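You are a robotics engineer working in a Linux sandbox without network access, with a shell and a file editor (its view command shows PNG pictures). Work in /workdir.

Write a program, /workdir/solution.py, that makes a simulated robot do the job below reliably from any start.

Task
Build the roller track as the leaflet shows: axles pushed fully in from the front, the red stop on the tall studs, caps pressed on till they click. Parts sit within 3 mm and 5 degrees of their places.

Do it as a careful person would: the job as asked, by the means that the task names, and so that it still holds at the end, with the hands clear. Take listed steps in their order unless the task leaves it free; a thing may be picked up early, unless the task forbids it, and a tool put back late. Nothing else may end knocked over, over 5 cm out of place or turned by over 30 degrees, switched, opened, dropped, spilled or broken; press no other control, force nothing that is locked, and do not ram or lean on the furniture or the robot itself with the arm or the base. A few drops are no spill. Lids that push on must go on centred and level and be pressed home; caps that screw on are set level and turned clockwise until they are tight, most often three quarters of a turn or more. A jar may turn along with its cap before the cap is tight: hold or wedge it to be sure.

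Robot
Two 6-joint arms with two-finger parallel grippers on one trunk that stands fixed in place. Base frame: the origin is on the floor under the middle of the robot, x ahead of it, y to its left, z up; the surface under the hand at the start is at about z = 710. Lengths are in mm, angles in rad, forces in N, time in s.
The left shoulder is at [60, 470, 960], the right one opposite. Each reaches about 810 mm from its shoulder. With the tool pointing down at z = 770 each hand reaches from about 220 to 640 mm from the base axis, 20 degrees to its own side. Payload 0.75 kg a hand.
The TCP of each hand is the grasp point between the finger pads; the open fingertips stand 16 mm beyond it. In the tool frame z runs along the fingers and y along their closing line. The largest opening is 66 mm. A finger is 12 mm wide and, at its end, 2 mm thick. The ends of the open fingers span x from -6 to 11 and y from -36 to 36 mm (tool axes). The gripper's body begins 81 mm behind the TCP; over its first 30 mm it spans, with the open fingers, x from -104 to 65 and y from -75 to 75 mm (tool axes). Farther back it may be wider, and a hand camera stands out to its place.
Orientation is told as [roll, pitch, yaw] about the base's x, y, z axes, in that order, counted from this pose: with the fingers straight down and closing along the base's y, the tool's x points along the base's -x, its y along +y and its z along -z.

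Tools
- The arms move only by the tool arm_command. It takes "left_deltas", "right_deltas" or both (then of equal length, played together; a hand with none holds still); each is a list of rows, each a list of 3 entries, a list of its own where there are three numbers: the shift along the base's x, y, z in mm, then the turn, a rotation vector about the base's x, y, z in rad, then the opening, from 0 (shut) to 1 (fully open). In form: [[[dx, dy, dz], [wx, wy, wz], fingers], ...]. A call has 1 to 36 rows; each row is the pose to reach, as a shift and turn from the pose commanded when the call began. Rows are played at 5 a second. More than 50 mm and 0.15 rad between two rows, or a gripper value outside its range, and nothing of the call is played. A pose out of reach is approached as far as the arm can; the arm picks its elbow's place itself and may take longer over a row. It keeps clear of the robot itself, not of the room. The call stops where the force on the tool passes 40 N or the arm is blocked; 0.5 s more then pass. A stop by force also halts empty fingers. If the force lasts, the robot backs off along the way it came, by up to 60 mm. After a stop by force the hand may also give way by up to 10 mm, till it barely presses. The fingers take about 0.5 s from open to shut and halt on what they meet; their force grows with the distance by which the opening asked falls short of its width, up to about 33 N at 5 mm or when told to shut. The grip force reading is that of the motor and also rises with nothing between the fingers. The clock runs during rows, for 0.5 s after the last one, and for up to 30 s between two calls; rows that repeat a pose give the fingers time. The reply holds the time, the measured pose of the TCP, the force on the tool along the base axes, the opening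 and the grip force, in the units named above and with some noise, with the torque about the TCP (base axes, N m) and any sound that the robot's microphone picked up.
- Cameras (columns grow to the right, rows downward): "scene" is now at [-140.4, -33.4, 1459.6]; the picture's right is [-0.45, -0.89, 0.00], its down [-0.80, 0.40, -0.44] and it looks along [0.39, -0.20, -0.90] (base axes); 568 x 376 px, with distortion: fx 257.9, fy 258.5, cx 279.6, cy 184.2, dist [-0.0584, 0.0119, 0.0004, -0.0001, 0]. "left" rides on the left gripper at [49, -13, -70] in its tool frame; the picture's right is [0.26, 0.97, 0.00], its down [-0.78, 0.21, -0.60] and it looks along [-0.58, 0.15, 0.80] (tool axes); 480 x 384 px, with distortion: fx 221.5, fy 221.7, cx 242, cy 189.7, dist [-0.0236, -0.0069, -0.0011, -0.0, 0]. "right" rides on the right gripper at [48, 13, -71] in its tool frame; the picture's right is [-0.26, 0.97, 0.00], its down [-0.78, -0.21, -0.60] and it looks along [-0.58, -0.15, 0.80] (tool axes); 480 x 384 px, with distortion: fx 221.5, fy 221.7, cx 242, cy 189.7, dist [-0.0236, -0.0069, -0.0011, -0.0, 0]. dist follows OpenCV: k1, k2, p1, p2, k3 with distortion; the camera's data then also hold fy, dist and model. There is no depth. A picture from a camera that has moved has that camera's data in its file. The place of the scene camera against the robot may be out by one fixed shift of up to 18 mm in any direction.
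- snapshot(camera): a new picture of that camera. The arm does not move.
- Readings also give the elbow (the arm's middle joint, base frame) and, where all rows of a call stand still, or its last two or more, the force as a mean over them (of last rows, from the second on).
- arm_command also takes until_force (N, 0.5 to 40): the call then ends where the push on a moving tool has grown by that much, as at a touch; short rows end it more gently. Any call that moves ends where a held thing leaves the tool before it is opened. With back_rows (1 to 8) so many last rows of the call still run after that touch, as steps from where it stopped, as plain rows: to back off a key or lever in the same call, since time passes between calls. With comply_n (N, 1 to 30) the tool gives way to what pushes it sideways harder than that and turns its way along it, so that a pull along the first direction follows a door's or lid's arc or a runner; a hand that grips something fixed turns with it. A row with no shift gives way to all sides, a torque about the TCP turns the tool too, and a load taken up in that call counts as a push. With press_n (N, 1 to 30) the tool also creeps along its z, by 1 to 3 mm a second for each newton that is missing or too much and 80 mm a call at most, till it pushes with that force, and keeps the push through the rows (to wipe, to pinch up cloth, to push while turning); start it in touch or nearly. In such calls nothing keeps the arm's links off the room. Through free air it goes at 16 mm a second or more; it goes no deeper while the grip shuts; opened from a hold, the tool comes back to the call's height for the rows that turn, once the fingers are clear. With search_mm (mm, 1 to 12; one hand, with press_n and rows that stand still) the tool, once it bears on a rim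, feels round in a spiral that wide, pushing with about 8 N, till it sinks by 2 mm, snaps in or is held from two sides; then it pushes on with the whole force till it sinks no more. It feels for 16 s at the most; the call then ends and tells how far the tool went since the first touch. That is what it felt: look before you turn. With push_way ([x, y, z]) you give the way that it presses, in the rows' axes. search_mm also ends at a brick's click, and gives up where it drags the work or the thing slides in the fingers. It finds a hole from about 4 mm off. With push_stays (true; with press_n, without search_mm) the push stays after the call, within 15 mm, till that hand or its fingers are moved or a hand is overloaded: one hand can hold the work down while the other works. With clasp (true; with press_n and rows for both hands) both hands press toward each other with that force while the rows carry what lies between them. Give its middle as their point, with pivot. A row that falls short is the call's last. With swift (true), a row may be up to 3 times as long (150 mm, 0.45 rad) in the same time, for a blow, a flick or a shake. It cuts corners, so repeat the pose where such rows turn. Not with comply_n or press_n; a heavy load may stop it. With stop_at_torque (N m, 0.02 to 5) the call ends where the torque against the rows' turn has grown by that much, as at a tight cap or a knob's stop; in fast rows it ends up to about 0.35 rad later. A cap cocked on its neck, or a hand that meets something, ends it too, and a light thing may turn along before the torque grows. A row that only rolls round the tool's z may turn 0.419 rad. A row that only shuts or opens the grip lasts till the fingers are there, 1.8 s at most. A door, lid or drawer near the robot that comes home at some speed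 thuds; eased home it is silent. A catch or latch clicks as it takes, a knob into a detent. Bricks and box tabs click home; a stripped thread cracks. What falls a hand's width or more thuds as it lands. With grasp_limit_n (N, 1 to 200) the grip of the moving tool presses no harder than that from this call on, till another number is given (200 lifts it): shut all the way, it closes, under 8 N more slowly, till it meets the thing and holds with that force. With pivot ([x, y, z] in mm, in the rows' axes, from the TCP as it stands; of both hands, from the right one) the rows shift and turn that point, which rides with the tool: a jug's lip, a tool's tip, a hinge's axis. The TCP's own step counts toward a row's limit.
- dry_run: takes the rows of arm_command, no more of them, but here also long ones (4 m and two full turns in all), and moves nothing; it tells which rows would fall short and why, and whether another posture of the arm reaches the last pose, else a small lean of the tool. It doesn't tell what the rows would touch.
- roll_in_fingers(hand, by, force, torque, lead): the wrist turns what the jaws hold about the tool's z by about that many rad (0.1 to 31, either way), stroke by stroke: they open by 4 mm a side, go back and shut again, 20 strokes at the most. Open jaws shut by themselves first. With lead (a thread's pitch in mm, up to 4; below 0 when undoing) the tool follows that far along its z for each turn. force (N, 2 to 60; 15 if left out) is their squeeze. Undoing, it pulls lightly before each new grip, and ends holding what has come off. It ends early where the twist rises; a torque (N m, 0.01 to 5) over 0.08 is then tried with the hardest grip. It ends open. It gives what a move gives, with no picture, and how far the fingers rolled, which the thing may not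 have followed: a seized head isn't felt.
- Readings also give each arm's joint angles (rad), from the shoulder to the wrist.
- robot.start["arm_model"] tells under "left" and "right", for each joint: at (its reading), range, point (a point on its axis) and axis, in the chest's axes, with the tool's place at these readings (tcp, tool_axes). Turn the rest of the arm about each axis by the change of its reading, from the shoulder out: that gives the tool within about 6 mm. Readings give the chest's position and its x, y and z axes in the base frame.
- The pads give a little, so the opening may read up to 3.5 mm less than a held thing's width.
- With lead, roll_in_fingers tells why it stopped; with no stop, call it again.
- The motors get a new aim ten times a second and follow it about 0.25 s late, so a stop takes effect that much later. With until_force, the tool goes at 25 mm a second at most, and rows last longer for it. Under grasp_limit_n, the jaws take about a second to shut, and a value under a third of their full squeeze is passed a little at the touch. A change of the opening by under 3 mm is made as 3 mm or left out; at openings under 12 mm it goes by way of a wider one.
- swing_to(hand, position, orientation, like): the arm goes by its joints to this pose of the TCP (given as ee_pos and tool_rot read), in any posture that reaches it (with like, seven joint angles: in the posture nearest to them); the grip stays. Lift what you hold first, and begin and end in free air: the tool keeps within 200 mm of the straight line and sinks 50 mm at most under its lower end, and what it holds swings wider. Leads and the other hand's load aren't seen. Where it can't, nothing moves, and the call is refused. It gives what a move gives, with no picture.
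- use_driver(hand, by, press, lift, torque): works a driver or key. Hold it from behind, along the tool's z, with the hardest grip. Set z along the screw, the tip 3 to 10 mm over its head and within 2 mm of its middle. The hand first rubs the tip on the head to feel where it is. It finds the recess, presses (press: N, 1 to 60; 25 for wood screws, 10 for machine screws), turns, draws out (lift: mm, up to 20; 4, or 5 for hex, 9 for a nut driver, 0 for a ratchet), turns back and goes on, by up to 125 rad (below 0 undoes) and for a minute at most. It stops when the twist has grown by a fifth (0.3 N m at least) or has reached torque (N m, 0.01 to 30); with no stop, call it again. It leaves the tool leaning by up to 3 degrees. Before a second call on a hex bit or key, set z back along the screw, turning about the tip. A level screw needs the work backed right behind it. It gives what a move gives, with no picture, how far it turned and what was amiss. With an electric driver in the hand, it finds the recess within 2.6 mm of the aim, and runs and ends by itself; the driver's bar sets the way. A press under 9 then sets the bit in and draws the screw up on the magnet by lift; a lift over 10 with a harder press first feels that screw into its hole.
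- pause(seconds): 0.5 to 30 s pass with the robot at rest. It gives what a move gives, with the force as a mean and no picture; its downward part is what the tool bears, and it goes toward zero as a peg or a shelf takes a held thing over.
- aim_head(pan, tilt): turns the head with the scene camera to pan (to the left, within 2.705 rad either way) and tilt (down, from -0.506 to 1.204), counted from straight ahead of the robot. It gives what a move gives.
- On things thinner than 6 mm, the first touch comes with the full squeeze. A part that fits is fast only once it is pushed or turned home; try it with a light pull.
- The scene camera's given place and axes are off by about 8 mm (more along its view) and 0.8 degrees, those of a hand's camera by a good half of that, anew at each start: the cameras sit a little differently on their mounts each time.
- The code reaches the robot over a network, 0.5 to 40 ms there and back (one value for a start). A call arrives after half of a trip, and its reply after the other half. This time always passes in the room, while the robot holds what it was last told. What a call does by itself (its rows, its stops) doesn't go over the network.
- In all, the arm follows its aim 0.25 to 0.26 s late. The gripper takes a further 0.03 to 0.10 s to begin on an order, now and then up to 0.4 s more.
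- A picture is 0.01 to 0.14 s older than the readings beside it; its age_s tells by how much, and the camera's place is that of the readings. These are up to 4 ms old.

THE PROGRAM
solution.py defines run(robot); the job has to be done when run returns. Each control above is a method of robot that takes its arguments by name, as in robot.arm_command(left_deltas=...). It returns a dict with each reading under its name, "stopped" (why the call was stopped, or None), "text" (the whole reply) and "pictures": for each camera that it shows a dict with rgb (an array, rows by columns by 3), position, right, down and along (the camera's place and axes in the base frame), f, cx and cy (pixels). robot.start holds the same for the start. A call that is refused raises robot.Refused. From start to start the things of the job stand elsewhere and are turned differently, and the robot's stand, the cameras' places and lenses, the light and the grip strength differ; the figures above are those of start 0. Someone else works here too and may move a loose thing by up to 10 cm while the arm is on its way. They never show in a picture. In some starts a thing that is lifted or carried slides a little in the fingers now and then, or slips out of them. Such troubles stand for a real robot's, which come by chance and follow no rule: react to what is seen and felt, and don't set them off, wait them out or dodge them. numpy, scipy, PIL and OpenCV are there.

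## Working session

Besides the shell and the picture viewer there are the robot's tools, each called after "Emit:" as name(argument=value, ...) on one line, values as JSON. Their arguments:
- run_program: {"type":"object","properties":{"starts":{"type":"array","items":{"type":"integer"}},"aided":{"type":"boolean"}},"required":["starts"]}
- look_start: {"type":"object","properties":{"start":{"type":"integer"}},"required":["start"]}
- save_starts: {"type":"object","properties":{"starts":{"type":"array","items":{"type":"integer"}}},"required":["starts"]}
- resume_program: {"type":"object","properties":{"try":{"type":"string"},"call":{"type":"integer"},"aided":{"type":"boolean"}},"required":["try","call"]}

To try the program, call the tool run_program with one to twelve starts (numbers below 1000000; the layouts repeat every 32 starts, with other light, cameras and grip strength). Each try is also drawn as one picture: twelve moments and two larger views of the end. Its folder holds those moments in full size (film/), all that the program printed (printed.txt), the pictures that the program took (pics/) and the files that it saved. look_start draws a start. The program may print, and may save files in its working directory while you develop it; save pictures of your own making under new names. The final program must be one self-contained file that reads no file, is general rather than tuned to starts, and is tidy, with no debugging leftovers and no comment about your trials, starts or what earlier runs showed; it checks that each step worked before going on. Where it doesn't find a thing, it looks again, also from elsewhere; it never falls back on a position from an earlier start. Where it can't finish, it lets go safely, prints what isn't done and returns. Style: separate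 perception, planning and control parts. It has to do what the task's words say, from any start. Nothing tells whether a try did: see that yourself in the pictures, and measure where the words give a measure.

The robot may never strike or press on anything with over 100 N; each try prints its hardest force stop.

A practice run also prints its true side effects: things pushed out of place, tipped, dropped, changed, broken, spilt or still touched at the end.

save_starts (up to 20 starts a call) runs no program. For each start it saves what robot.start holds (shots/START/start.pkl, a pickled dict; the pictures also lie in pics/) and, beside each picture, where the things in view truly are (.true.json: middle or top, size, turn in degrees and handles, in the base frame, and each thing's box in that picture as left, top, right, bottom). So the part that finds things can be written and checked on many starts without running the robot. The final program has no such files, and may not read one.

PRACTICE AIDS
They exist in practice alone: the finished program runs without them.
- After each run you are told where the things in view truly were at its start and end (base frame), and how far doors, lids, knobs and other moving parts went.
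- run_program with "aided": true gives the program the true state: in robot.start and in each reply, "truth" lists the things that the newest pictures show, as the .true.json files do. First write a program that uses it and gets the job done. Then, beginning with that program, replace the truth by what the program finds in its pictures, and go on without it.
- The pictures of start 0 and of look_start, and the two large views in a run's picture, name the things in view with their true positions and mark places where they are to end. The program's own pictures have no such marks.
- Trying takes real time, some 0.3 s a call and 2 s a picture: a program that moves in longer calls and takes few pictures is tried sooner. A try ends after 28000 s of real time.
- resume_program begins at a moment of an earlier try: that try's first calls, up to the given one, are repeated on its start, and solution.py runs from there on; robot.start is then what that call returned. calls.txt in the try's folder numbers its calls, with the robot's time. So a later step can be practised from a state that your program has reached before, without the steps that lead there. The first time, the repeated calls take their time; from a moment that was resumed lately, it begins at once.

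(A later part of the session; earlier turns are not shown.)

View /workdir/tmp/m1.png

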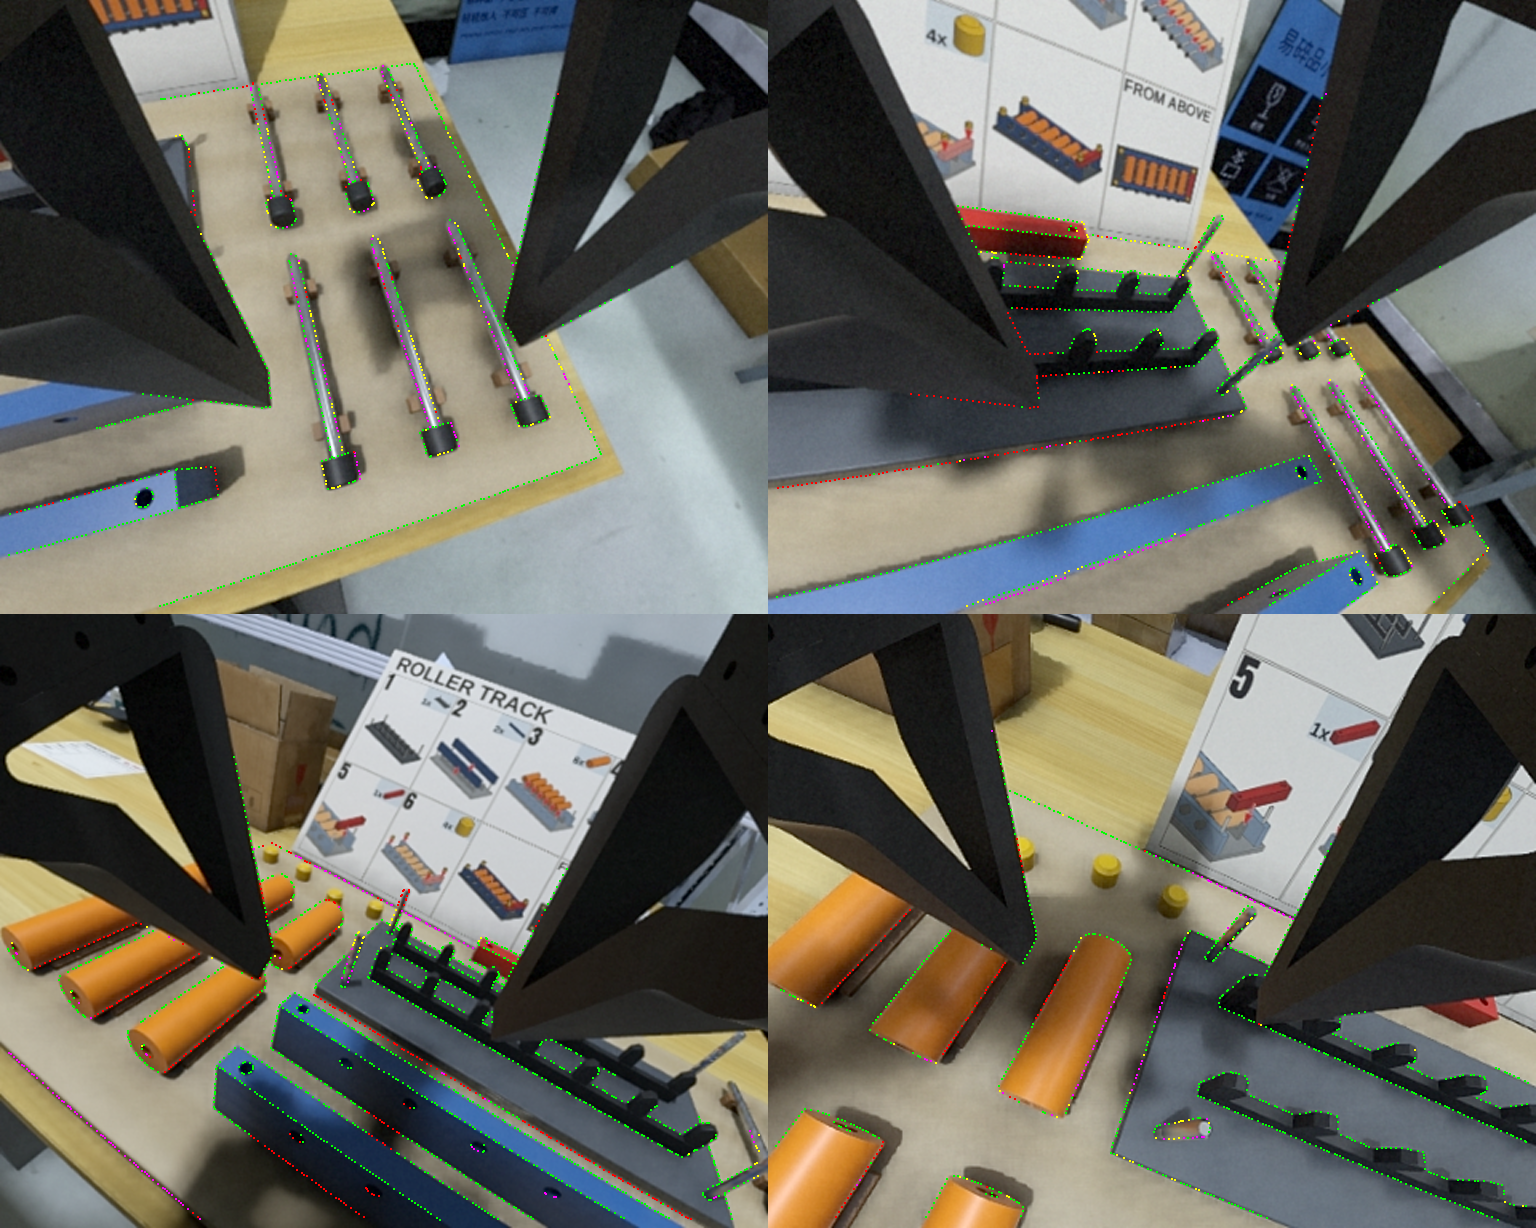

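View /workdir/tmp/c.png

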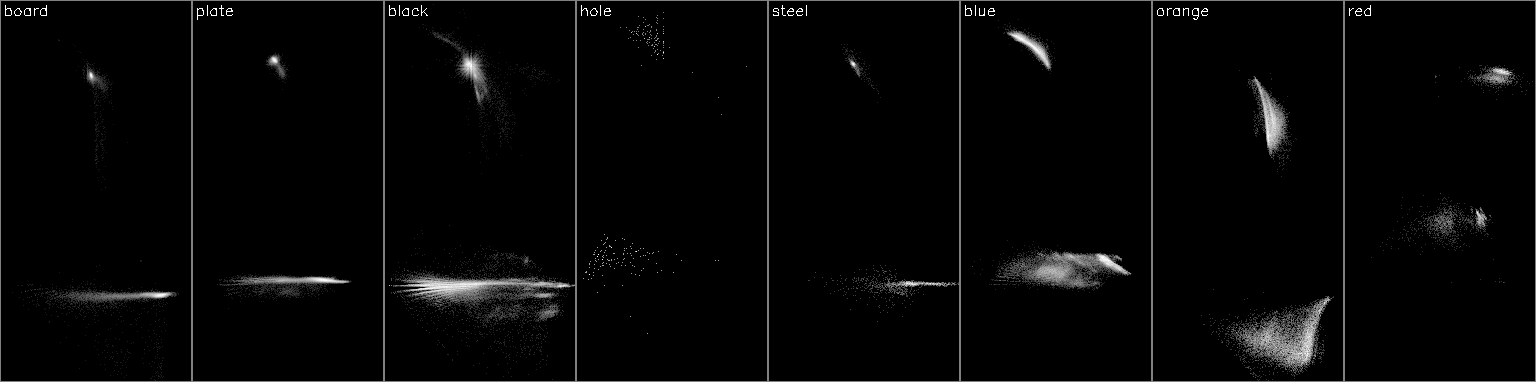

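```bash
cd /workdir; ls -la . dev tmp runs; wc -l dev/*.py
```

```text
.:
total 40
drwxr-xr-x  8 agent agent 4096 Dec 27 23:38 .
drwxr-xr-x 22 root  root  4096 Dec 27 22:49 ..
drwxr-xr-x  3 agent agent 4096 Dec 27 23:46 dev
drwxr-xr-x  2 agent agent 4096 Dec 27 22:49 pics
drwxr-xr-x 11 agent agent 4096 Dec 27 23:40 runs
drwxr-xr-x 34 agent agent 4096 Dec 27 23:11 shots
-rw-r--r--  1 agent agent 3296 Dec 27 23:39 solution.py
drwxr-xr-x  3 agent agent 4096 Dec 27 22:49 start0
drwxr-xr-x  2 agent agent 4096 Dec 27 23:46 tmp

dev:
total 64
drwxr-xr-x 3 agent agent  4096 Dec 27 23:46 .
drwxr-xr-x 8 agent agent  4096 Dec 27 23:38 ..
drwxr-xr-x 2 agent agent  4096 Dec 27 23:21 __pycache__
-rw-r--r-- 1 agent agent  1286 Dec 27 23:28 a_math.py
-rw-r--r-- 1 agent agent  3538 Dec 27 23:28 b_solids.py
-rw-r--r-- 1 agent agent  5967 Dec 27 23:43 ba.py
-rw-r--r-- 1 agent agent 13024 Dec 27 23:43 c_fit.py
-rw-r--r-- 1 agent agent  3671 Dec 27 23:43 calib0.py
-rw-r--r-- 1 agent agent  1645 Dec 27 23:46 cols.py
-rw-r--r-- 1 agent agent  1550 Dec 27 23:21 kin0.py
-rw-r--r-- 1 agent agent  1730 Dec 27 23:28 kit0.py
-rw-r--r-- 1 agent agent  1231 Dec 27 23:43 viz.py

runs:
total 44
drwxr-xr-x 11 agent agent 4096 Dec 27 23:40 .
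drwxr-xr-x  8 agent agent 4096 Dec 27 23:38 ..
drwxr-xr-x  3 agent agent 4096 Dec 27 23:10 002_start1
drwxr-xr-x  4 agent agent 4096 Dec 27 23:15 004_start0
drwxr-xr-x  4 agent agent 4096 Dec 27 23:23 005_start1
drwxr-xr-x  4 agent agent 4096 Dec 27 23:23 005_start10
drwxr-xr-x  4 agent agent 4096 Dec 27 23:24 005_start12
drwxr-xr-x  4 agent agent 4096 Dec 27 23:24 005_start5
drwxr-xr-x  4 agent agent 4096 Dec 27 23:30 006_start12
drwxr-xr-x  4 agent agent 4096 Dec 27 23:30 006_start3
drwxr-xr-x  4 agent agent 4096 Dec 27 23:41 007_start12

tmp:
total 142664
drwxr-xr-x 2 agent agent      4096 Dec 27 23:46 .
drwxr-xr-x 8 agent agent      4096 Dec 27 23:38 ..
-rw-r--r-- 1 agent agent       949 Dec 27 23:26 an1.py
-rw-r--r-- 1 agent agent       695 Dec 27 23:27 an2.py
-rw-r--r-- 1 agent agent       327 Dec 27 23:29 an3.py
-rw-r--r-- 1 agent agent 122838095 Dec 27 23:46 ba.pkl
-rw-r--r-- 1 agent agent     40640 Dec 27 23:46 c.png
-rw-r--r-- 1 agent agent      3292 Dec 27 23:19 click.py
-rw-r--r-- 1 agent agent       737 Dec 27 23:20 crop.py
-rw-r--r-- 1 agent agent       494 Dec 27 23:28 fing.py
-rw-r--r-- 1 agent agent      1932 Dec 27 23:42 fing2.py
-rw-r--r-- 1 agent agent       615 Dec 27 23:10 lay.py
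-rw-r--r-- 1 agent agent   2611219 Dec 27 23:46 m1.png
-rw-r--r-- 1 agent agent   2322900 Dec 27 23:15 m2.png
-rw-r--r-- 1 agent agent   2270453 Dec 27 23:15 m3.png
-rw-r--r-- 1 agent agent       683 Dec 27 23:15 mont.py
-rw-r--r-- 1 agent agent       894 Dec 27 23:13 sheet.py
-rw-r--r-- 1 agent agent   3052754 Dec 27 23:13 sheet0.png
-rw-r--r-- 1 agent agent   2962602 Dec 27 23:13 sheet1.png
-rw-r--r-- 1 agent agent   2937671 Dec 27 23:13 sheet2.png
-rw-r--r-- 1 agent agent   2903468 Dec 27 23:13 sheet3.png
-rw-r--r-- 1 agent agent       363 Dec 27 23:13 up.py
-rw-r--r-- 1 agent agent   1380174 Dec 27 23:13 up_0_right.png
-rw-r--r-- 1 agent agent   1334176 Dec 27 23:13 up_0_scene.png
-rw-r--r-- 1 agent agent   1359013 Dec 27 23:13 up_1_scene.png
   59 dev/a_math.py
   70 dev/b_solids.py
   88 dev/ba.py
  245 dev/c_fit.py
   54 dev/calib0.py
   24 dev/cols.py
   34 dev/kin0.py
   24 dev/kit0.py
   19 dev/viz.py
  617 total
```

```bash
cd /workdir; cat dev/a_math.py dev/b_solids.py dev/c_fit.py
```

```text
import cv2
import numpy as np
from scipy.spatial import ConvexHull
from scipy.spatial.transform import Rotation

X, Y, Z = np.eye(3)
DEG = np.pi / 180


def norm(v):
    return float(np.linalg.norm(v))


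def unit(v):
    return np.asarray(v, float) / norm(v)


def rot(w):
    """Rotation matrix of a rotation vector."""
    return cv2.Rodrigues(np.asarray(w, float))[0]


def rotvec(r):
    return Rotation.from_matrix(r).as_rotvec()


def pose(p=(0, 0, 0), r=None):
    t = np.eye(4)
    t[:3, 3] = p
    if r is not None:
        t[:3, :3] = r
    return t


def inv(t):
    return pose(-t[:3, 3] @ t[:3, :3], t[:3, :3].T)


def apply(t, points):
    return np.asarray(points, float) @ t[:3, :3].T + t[:3, 3]


def nudged(t, step):
    """The pose shifted by step[:3] and turned about its own origin by step[3:], in its parent's axes."""
    return pose(t[:3, 3] + step[:3], rot(step[3:]) @ t[:3, :3])


def shifted(t, shift):
    return pose(t[:3, 3] + shift, t[:3, :3])


def gap(goal, t):
    """The step for which nudged(t, step) is the goal."""
    return np.r_[goal[:3, 3] - t[:3, 3], rotvec(goal[:3, :3] @ t[:3, :3].T)]


def spread(mm, deg):
    """Covariance of a pose from its standard deviations."""
    return np.diag(np.r_[np.ones(3) * mm, np.ones(3) * deg * DEG] ** 2)
from a_math import *


class Solid:
    """A convex piece of one colour, with points sampled along its edges."""

    def __init__(self, corners, colour, traced=True):
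        self.corners = np.array(corners, float)
        self.colour, self.traced = colour, traced
        hull = ConvexHull(self.corners)
        planes, face = np.unique(hull.equations.round(4) + 0.0, axis=0, return_inverse=True)
        self.normals, self.offsets = planes[:, :3], planes[:, 3]
        self.centre = (self.corners.max(0) + self.corners.min(0)) / 2
        self.radius = np.linalg.norm(self.corners - self.centre, axis=1).max()
        points, tangents, faces = [], [], []
        for i, j, k in ((i, j, k) for i, near in enumerate(hull.neighbors) for k, j in enumerate(near) if j > i):
            if self.normals[face[i]] @ self.normals[face[j]] > 0.9999:
                continue
            a, b = self.corners[np.delete(hull.simplices[i], k)]
            n = int(norm(b - a) / 1.5) + 1
            points += [a + (b - a) * (s + 0.5) / n for s in range(n)]
            tangents += [unit(b - a)] * n
            faces += [(face[i], face[j])] * n
        self.points, self.tangents, self.faces = np.array(points), np.array(tangents), np.array(faces)
        first, second = self.normals[self.faces[:, 0]], self.normals[self.faces[:, 1]]
        self.outward = first + second
        self.sharp = (first * second).sum(1) < 0.3

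    def outline(self, eye):
        """Indices of the edge points seen from the eye, and which of them are creases."""
        facing = (self.normals @ eye + self.offsets > 0)[self.faces]
        crease = facing.all(1) & self.sharp
        seen = np.flatnonzero((facing[:, 0] != facing[:, 1]) | crease)
        return seen, crease[seen]

    def hit(self, eye, rays):
        """Distance along each unit ray to the solid; infinite where it misses."""
        distance = np.full(len(rays), np.inf)
        to_centre = self.centre - eye
        near = np.flatnonzero(to_centre @ to_centre - np.maximum(rays @ to_centre, 0) ** 2 < self.radius ** 2)
        if len(near):
            slope = rays[near] @ self.normals.T
            t = -(self.normals @ eye + self.offsets) / np.where(np.abs(slope) < 1e-9, 1e-9, slope)
            enter = np.where(slope < 0, t, -np.inf).max(1)
            leave = np.where(slope >= 0, t, np.inf).min(1)
            distance[near] = np.where((enter < leave) & (leave > 0), np.maximum(enter, 0), np.inf)
        return distance

    def clearance(self, points):
        """How far each point lies outside the solid, at the least; negative inside."""
        return (points @ self.normals.T + self.offsets).max(1)


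def block(size, centre, colour, traced=True):
    signs = np.array([(x, y, z) for x in (-1, 1) for y in (-1, 1) for z in (-1, 1)])
    return Solid(signs * np.array(size) / 2 + centre, colour, traced)


def turned(axis, profile, centre, colour, traced=True):
    """A round solid; the profile lists (place along the axis, radius)."""
    sides = 24 if max(r for _, r in profile) > 6 else 12
    u = unit(np.cross(axis, Z if abs(axis[2]) < 0.5 else X))
    angles = np.arange(sides) * 2 * np.pi / sides
    ring = (np.outer(np.cos(angles), u) + np.outer(np.sin(angles), np.cross(axis, u))) / np.sinc(1 / sides)
    return Solid(np.vstack([ring * r + axis * s for s, r in profile]) + centre, colour, traced)


def hole(normal, radius, centre):
    """The dark mouth of a hole, as a thin disc on a face."""
    return turned(normal, [(-0.05, radius), (0.05, radius)], centre, "hole")
from b_solids import *

BOARD_RGB = np.array([160.0, 150.0, 125.0])
# Each colour as mean and spread of (log red/green, log blue/green, log brightness), with the board as BOARD_RGB.
COLOURS = {
    "board": ((0.06, -0.17, 4.85), (0.05, 0.07, 0.45)),
    "plate": ((-0.12, 0.15, 4.25), (0.08, 0.10, 0.40)),
    "black": ((0.0, 0.03, 3.4), (0.15, 0.15, 0.45)),
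    "hole": ((0.0, 0.1, 3.3), (0.6, 0.6, 0.55)),
    "steel": ((0.0, 0.0, 4.7), (0.15, 0.18, 0.55)),
    "blue": ((-0.45, 0.55, 4.4), (0.25, 0.22, 0.55)),
    "orange": ((0.6, -0.9, 4.7), (0.15, 0.35, 0.45)),
    "red": ((1.15, 0.0, 4.3), (0.35, 0.2, 0.45)),
    "yellow": ((0.15, -1.3, 4.7), (0.1, 0.45, 0.45)),
}
NAMES = list(COLOURS)
MEANS, SPREADS = (np.array([COLOURS[name][k] for name in NAMES], np.float32) for k in (0, 1))
GAMMA = 1.0
CHROMA = 2.0


def likeness(rgb, colour):
    """From 0 to 1, how well pixels suit a colour, given by its index."""
    logs = np.log(np.maximum(rgb, 0) + 8)
    features = np.stack([logs[..., 0] - logs[..., 1], logs[..., 2] - logs[..., 1], np.log(rgb.mean(-1) + 8)], -1)
    return 1 / (1 + ((((features - MEANS[colour]) / SPREADS[colour]) ** 2).sum(-1) / 9) ** 3)


class Frame:
    """A rigid thing. Its pose in its parent is known to within cov; with no cov it is taken as exact."""

    def __init__(self, local, cov=None, parent=None, solids=()):
        self.local, self.cov, self.parent, self.solids = local, cov, parent, solids

    @property
    def world(self):
        return self.local if self.parent is None else self.parent.world @ self.local

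    @property
    def lineage(self):
        return [self] + (self.parent.lineage if self.parent else [])


class Picture:
    """One picture with its lens, taken from a frame with x to the right, y down and z along the view."""

    def __init__(self, data, frame, own=()):
        self.frame, self.own = frame, list(own)
        self.focal = np.array([data["f"], data.get("fy", data["f"])])
        self.centre = np.array([data["cx"], data["cy"]])
        self.dist = np.array(data.get("dist", np.zeros(5)), float)
        self.raw = np.asarray(data["rgb"], np.float32)
        self.rgb = self.raw
        self.size = np.array(self.raw.shape[1::-1])

    def _bent(self, xy):
        k1, k2, p1, p2, k3 = self.dist
        x, y = xy[:, 0], xy[:, 1]
        r2 = np.minimum(x * x + y * y, 3.0)
        radial = 1 + r2 * (k1 + r2 * (k2 + r2 * k3))
        return np.c_[x * radial + 2 * p1 * x * y + p2 * (r2 + 2 * x * x),
                     y * radial + 2 * p2 * x * y + p1 * (r2 + 2 * y * y)]

    def project(self, points):
        """Pixels of world points; those behind the camera land far outside."""
        local = apply(inv(self.frame.world), points)
        pixels = self._bent(local[:, :2] / np.maximum(local[:, 2:], 1e-3)) * self.focal + self.centre
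        return np.where(local[:, 2:] > 5, pixels, -1e4)

    def rays(self, pixels):
        """Unit rays through pixels, in world axes."""
        bent = (np.asarray(pixels, float) - self.centre) / self.focal
        xy = bent.copy()
        for _ in range(6):
            xy += bent - self._bent(xy)
        rays = np.c_[xy, np.ones(len(xy))] @ self.frame.world[:3, :3].T
        return rays / np.linalg.norm(rays, axis=1, keepdims=True)

    def inside(self, pixels, margin=3):
        return ((pixels >= margin) & (pixels <= self.size - 1 - margin)).all(-1)

    def sample(self, pixels, image=None):
        maps = np.atleast_2d(pixels[..., 0]).astype(np.float32), np.atleast_2d(pixels[..., 1]).astype(np.float32)
        values = cv2.remap(self.rgb if image is None else image, *maps, cv2.INTER_LINEAR, None, cv2.BORDER_REPLICATE)
        return values if pixels.ndim > 2 else values[0]

    def cast(self, pixels, bodies):
        """For each pixel: distance, body index and colour index of what the model shows there (-1: nothing)."""
        rays, eye = self.rays(pixels), self.frame.world[:3, 3]
        depth, owner, colour = np.full(len(rays), np.inf), np.full(len(rays), -1), np.full(len(rays), -1)
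        for k, body in enumerate(bodies):
            to_body = inv(body.world)
            local_eye, local_rays = apply(to_body, eye), rays @ to_body[:3, :3].T
            for solid in body.solids:
                distance = solid.hit(local_eye, local_rays)
                nearer = distance < depth
                depth[nearer], owner[nearer], colour[nearer] = distance[nearer], k, NAMES.index(solid.colour)
        return depth, owner, colour

    def grid(self, step):
        return np.mgrid[step // 2:self.size[0]:step, step // 2:self.size[1]:step].reshape(2, -1).T.astype(float)

    def balance(self, bodies, gain=None):
        """Scales the colours so that the lit board looks like BOARD_RGB; returns the gain."""
        pixels = self.grid(8)
        seen = self.sample(pixels, self.raw)[self.cast(pixels, self.own + bodies)[2] == NAMES.index("board")]
        ratio = np.log((seen[:, 0] + 8) / (seen[:, 2] + 8))
        seen = seen[(np.abs(ratio - 0.25) < 0.4) & (seen.min(1) > 35) & (seen.max(1) < 254)]
        if len(seen) > 30:
            brightness = seen.mean(1)
            gain = BOARD_RGB / (np.median(seen / brightness[:, None], axis=0) * np.percentile(brightness, 70))
        if gain is not None:
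            self.rgb = self.raw * gain.astype(np.float32)
        return gain


class Edges:
    """Points on the model's outlines in one picture, matched to the colour edges near them."""

    def __init__(self, picture, bodies, traced, window):
        self.picture, self.bodies = picture, picture.own + bodies
        self._predict(traced)
        if len(self.owner):
            self._match(window)

    def _predict(self, traced):
        picture, eye = self.picture, self.picture.frame.world[:3, 3]
        rows = [np.zeros((0, 15))]
        for k, body in enumerate(self.bodies):
            if traced is not None and body not in traced:
                continue
            t = body.world
            local_eye = apply(inv(t), eye)
            for solid in (solid for solid in body.solids if solid.traced):
                seen, crease = solid.outline(local_eye)
                points = solid.points[seen]
                tags = np.tile([k, NAMES.index(solid.colour)], (len(seen), 1))
                rows.append(np.c_[points, apply(t, points), solid.tangents[seen] @ t[:3, :3].T,
                                  solid.outward[seen] @ t[:3, :3].T, tags, crease])
        rows = np.vstack(rows)
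        pixels = picture.project(rows[:, 3:6])
        cells = (pixels // 3) @ [1, 1000] + 1e6 * (rows[:, 12] * 16 + rows[:, 13])
        keep = np.unique(cells, return_index=True)[1]
        keep = keep[picture.inside(pixels[keep], 4)]
        rows, pixels = rows[keep], pixels[keep]
        along = picture.project(rows[:, 3:6] + 0.2 * rows[:, 6:9]) - pixels
        normal = along[:, ::-1] * [1, -1] / np.maximum(np.linalg.norm(along, axis=1, keepdims=True), 1e-9)
        out = picture.project(rows[:, 3:6] + 0.2 * rows[:, 9:12]) - pixels
        normal *= np.where((normal * out).sum(1, keepdims=True) < 0, -1, 1)
        probes = np.vstack([pixels - 0.3 * normal, pixels - 1.8 * normal, pixels + 0.3 * normal, pixels + 1.8 * normal])
        depth, owner, colour = (v.reshape(4, -1) for v in picture.cast(probes, self.bodies))
        distance, crease = np.linalg.norm(rows[:, 3:6] - eye, axis=1), rows[:, 14] > 0
        good = (owner[0] == rows[:, 12]) & (colour[0] == rows[:, 13]) & (colour[1] == colour[0])
        good &= (colour[2] == colour[3]) & (depth[0] > distance - 8) & (depth[2] > distance - 8)
        good &= np.where(crease, (colour[2] == colour[0]) & np.isin(colour[0], [NAMES.index("blue"), NAMES.index("red")]),
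                         colour[2] != colour[0])
        self.local, self.owner, self.crease = rows[good, :3], owner[0, good], crease[good]
        self.pixels, self.normal = pixels[good], normal[good]
        self.inner, self.outer = colour[0, good], colour[2, good]
        self.found, self.quality = self.pixels, np.zeros(len(self.owner))

    def _match(self, window):
        steps = np.arange(-2 * window - 5, 2 * window + 6) / 2
        line = self.pixels[:, None] + steps[None, :, None] * self.normal[:, None]
        side = (self.normal[:, ::-1] * [0.8, -0.8])[:, None]
        profile = sum(self.picture.sample(line + k * side) for k in (-1, 0, 1)) / 3
        inner, outer = profile[:, 1:-9], profile[:, 9:-1]
        suits = likeness(inner, self.inner[:, None])
        unknown = np.where(self.outer[:, None] < 0, 1 - likeness(outer, self.inner[:, None]), 0)
        suits = suits * np.where(self.outer[:, None] < 0, unknown, likeness(outer, self.outer[:, None]))
        profile = 128 * (profile / 128) ** GAMMA
        slope = (profile[:, 6:-2] + profile[:, 5:-3] - profile[:, 3:-5] - profile[:, 2:-6]) / 3
        grey = slope.mean(-1, keepdims=True)
        slope = np.sqrt(grey[..., 0] ** 2 + CHROMA ** 2 * ((slope - grey) ** 2).mean(-1))
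        before, here, after = slope[:, :-2], slope[:, 1:-1], slope[:, 2:]
        strength = np.clip((here - 2.5) / 8, 0, 1) * ((here >= before) & (here > after)) * suits
        steps = steps[5:-5]
        score = strength * here ** 0.3 * np.exp(-0.5 * (steps / window) ** 2) * self.picture.inside(line[:, 5:-5], 2)
        at = np.arange(len(score)), score.argmax(1)
        peak = 0.25 * (after[at] - before[at]) / np.maximum(2 * here[at] - before[at] - after[at], 1e-6)
        self.found = self.pixels + (steps[at[1]] + np.clip(peak, -0.25, 0.25))[:, None] * self.normal
        self.quality = np.where(strength[at] > 0.2, strength[at], 0)

    def linearised(self, columns, size):
        """Residuals in pixels and their derivatives by the steps of the free frames."""
        points = np.zeros((len(self.owner), 3))
        for k in np.unique(self.owner):
            points[self.owner == k] = apply(self.bodies[k].world, self.local[self.owner == k])
        residual = ((self.picture.project(points) - self.found) * self.normal).sum(1)
        camera = self.picture.frame.world
        local = apply(inv(camera), points)
        slope = self.normal * self.picture.focal / local[:, 2:]
        slope = np.c_[slope, -(slope * local[:, :2]).sum(1) / local[:, 2]] @ camera[:3, :3].T
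        jacobian = np.zeros((len(points), size))
        viewers = self.picture.frame.lineage
        for frame, column in columns.items():
            sign = np.array([frame in body.lineage for body in self.bodies], float)[self.owner] - (frame in viewers)
            if sign.any():
                axes = frame.parent.world[:3, :3] if frame.parent else np.eye(3)
                lever = np.cross(points - frame.world[:3, 3], slope)
                jacobian[:, column:column + 6] = np.c_[slope @ axes, lever @ axes] * sign[:, None]
        return residual, jacobian


class Fit:
    """Moves the free frames until the model's outlines lie on the edges of the pictures."""

    def __init__(self, pictures, bodies, free, traced=None, windows=(8, 4, 2, 2)):
        self.columns = {frame: 6 * k for k, frame in enumerate(free)}
        self.size = 6 * len(free)
        priors = {frame: (frame.local, np.linalg.inv(frame.cov)) for frame in free}
        for window in windows:
            self.edges = [Edges(picture, bodies, traced, window) for picture in pictures]
            self.edges = [edges for edges in self.edges if len(edges.owner)]
            for scale in (window / 2, window / 4, window / 5):
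                self._step(priors, scale)
        self.cov = np.linalg.inv(self.information)

    def _step(self, priors, scale):
        self.information, pull = np.zeros((self.size, self.size)), np.zeros(self.size)
        for frame, (mean, weight) in priors.items():
            at = slice(self.columns[frame], self.columns[frame] + 6)
            self.information[at, at] = weight
            pull[at] = weight @ gap(mean, frame.local)
        for edges in self.edges:
            edges.residual, jacobian = edges.linearised(self.columns, self.size)
            weight = edges.quality / (1 + (edges.residual / scale) ** 2) / (0.5 + scale) ** 2
            self.information += jacobian.T @ (jacobian * weight[:, None])
            pull -= jacobian.T @ (weight * edges.residual)
        step = np.linalg.solve(self.information, pull)
        for frame, column in self.columns.items():
            frame.local = nudged(frame.local, step[column:column + 6])

    def cov_of(self, frame):
        at = slice(self.columns[frame], self.columns[frame] + 6)
        return self.cov[at, at]

    def support(self, body=None):
        """How many outline points of a body (or of all) were expected, and the share that was found."""
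        expected = found = 0
        for edges in self.edges:
            mine = np.array([body is None or b is body for b in edges.bodies])[edges.owner] & ~edges.crease
            expected += mine.sum()
            found += (mine & (edges.quality > 0) & (np.abs(edges.residual) < 1)).sum()
        return int(expected), found / max(expected, 1)
```

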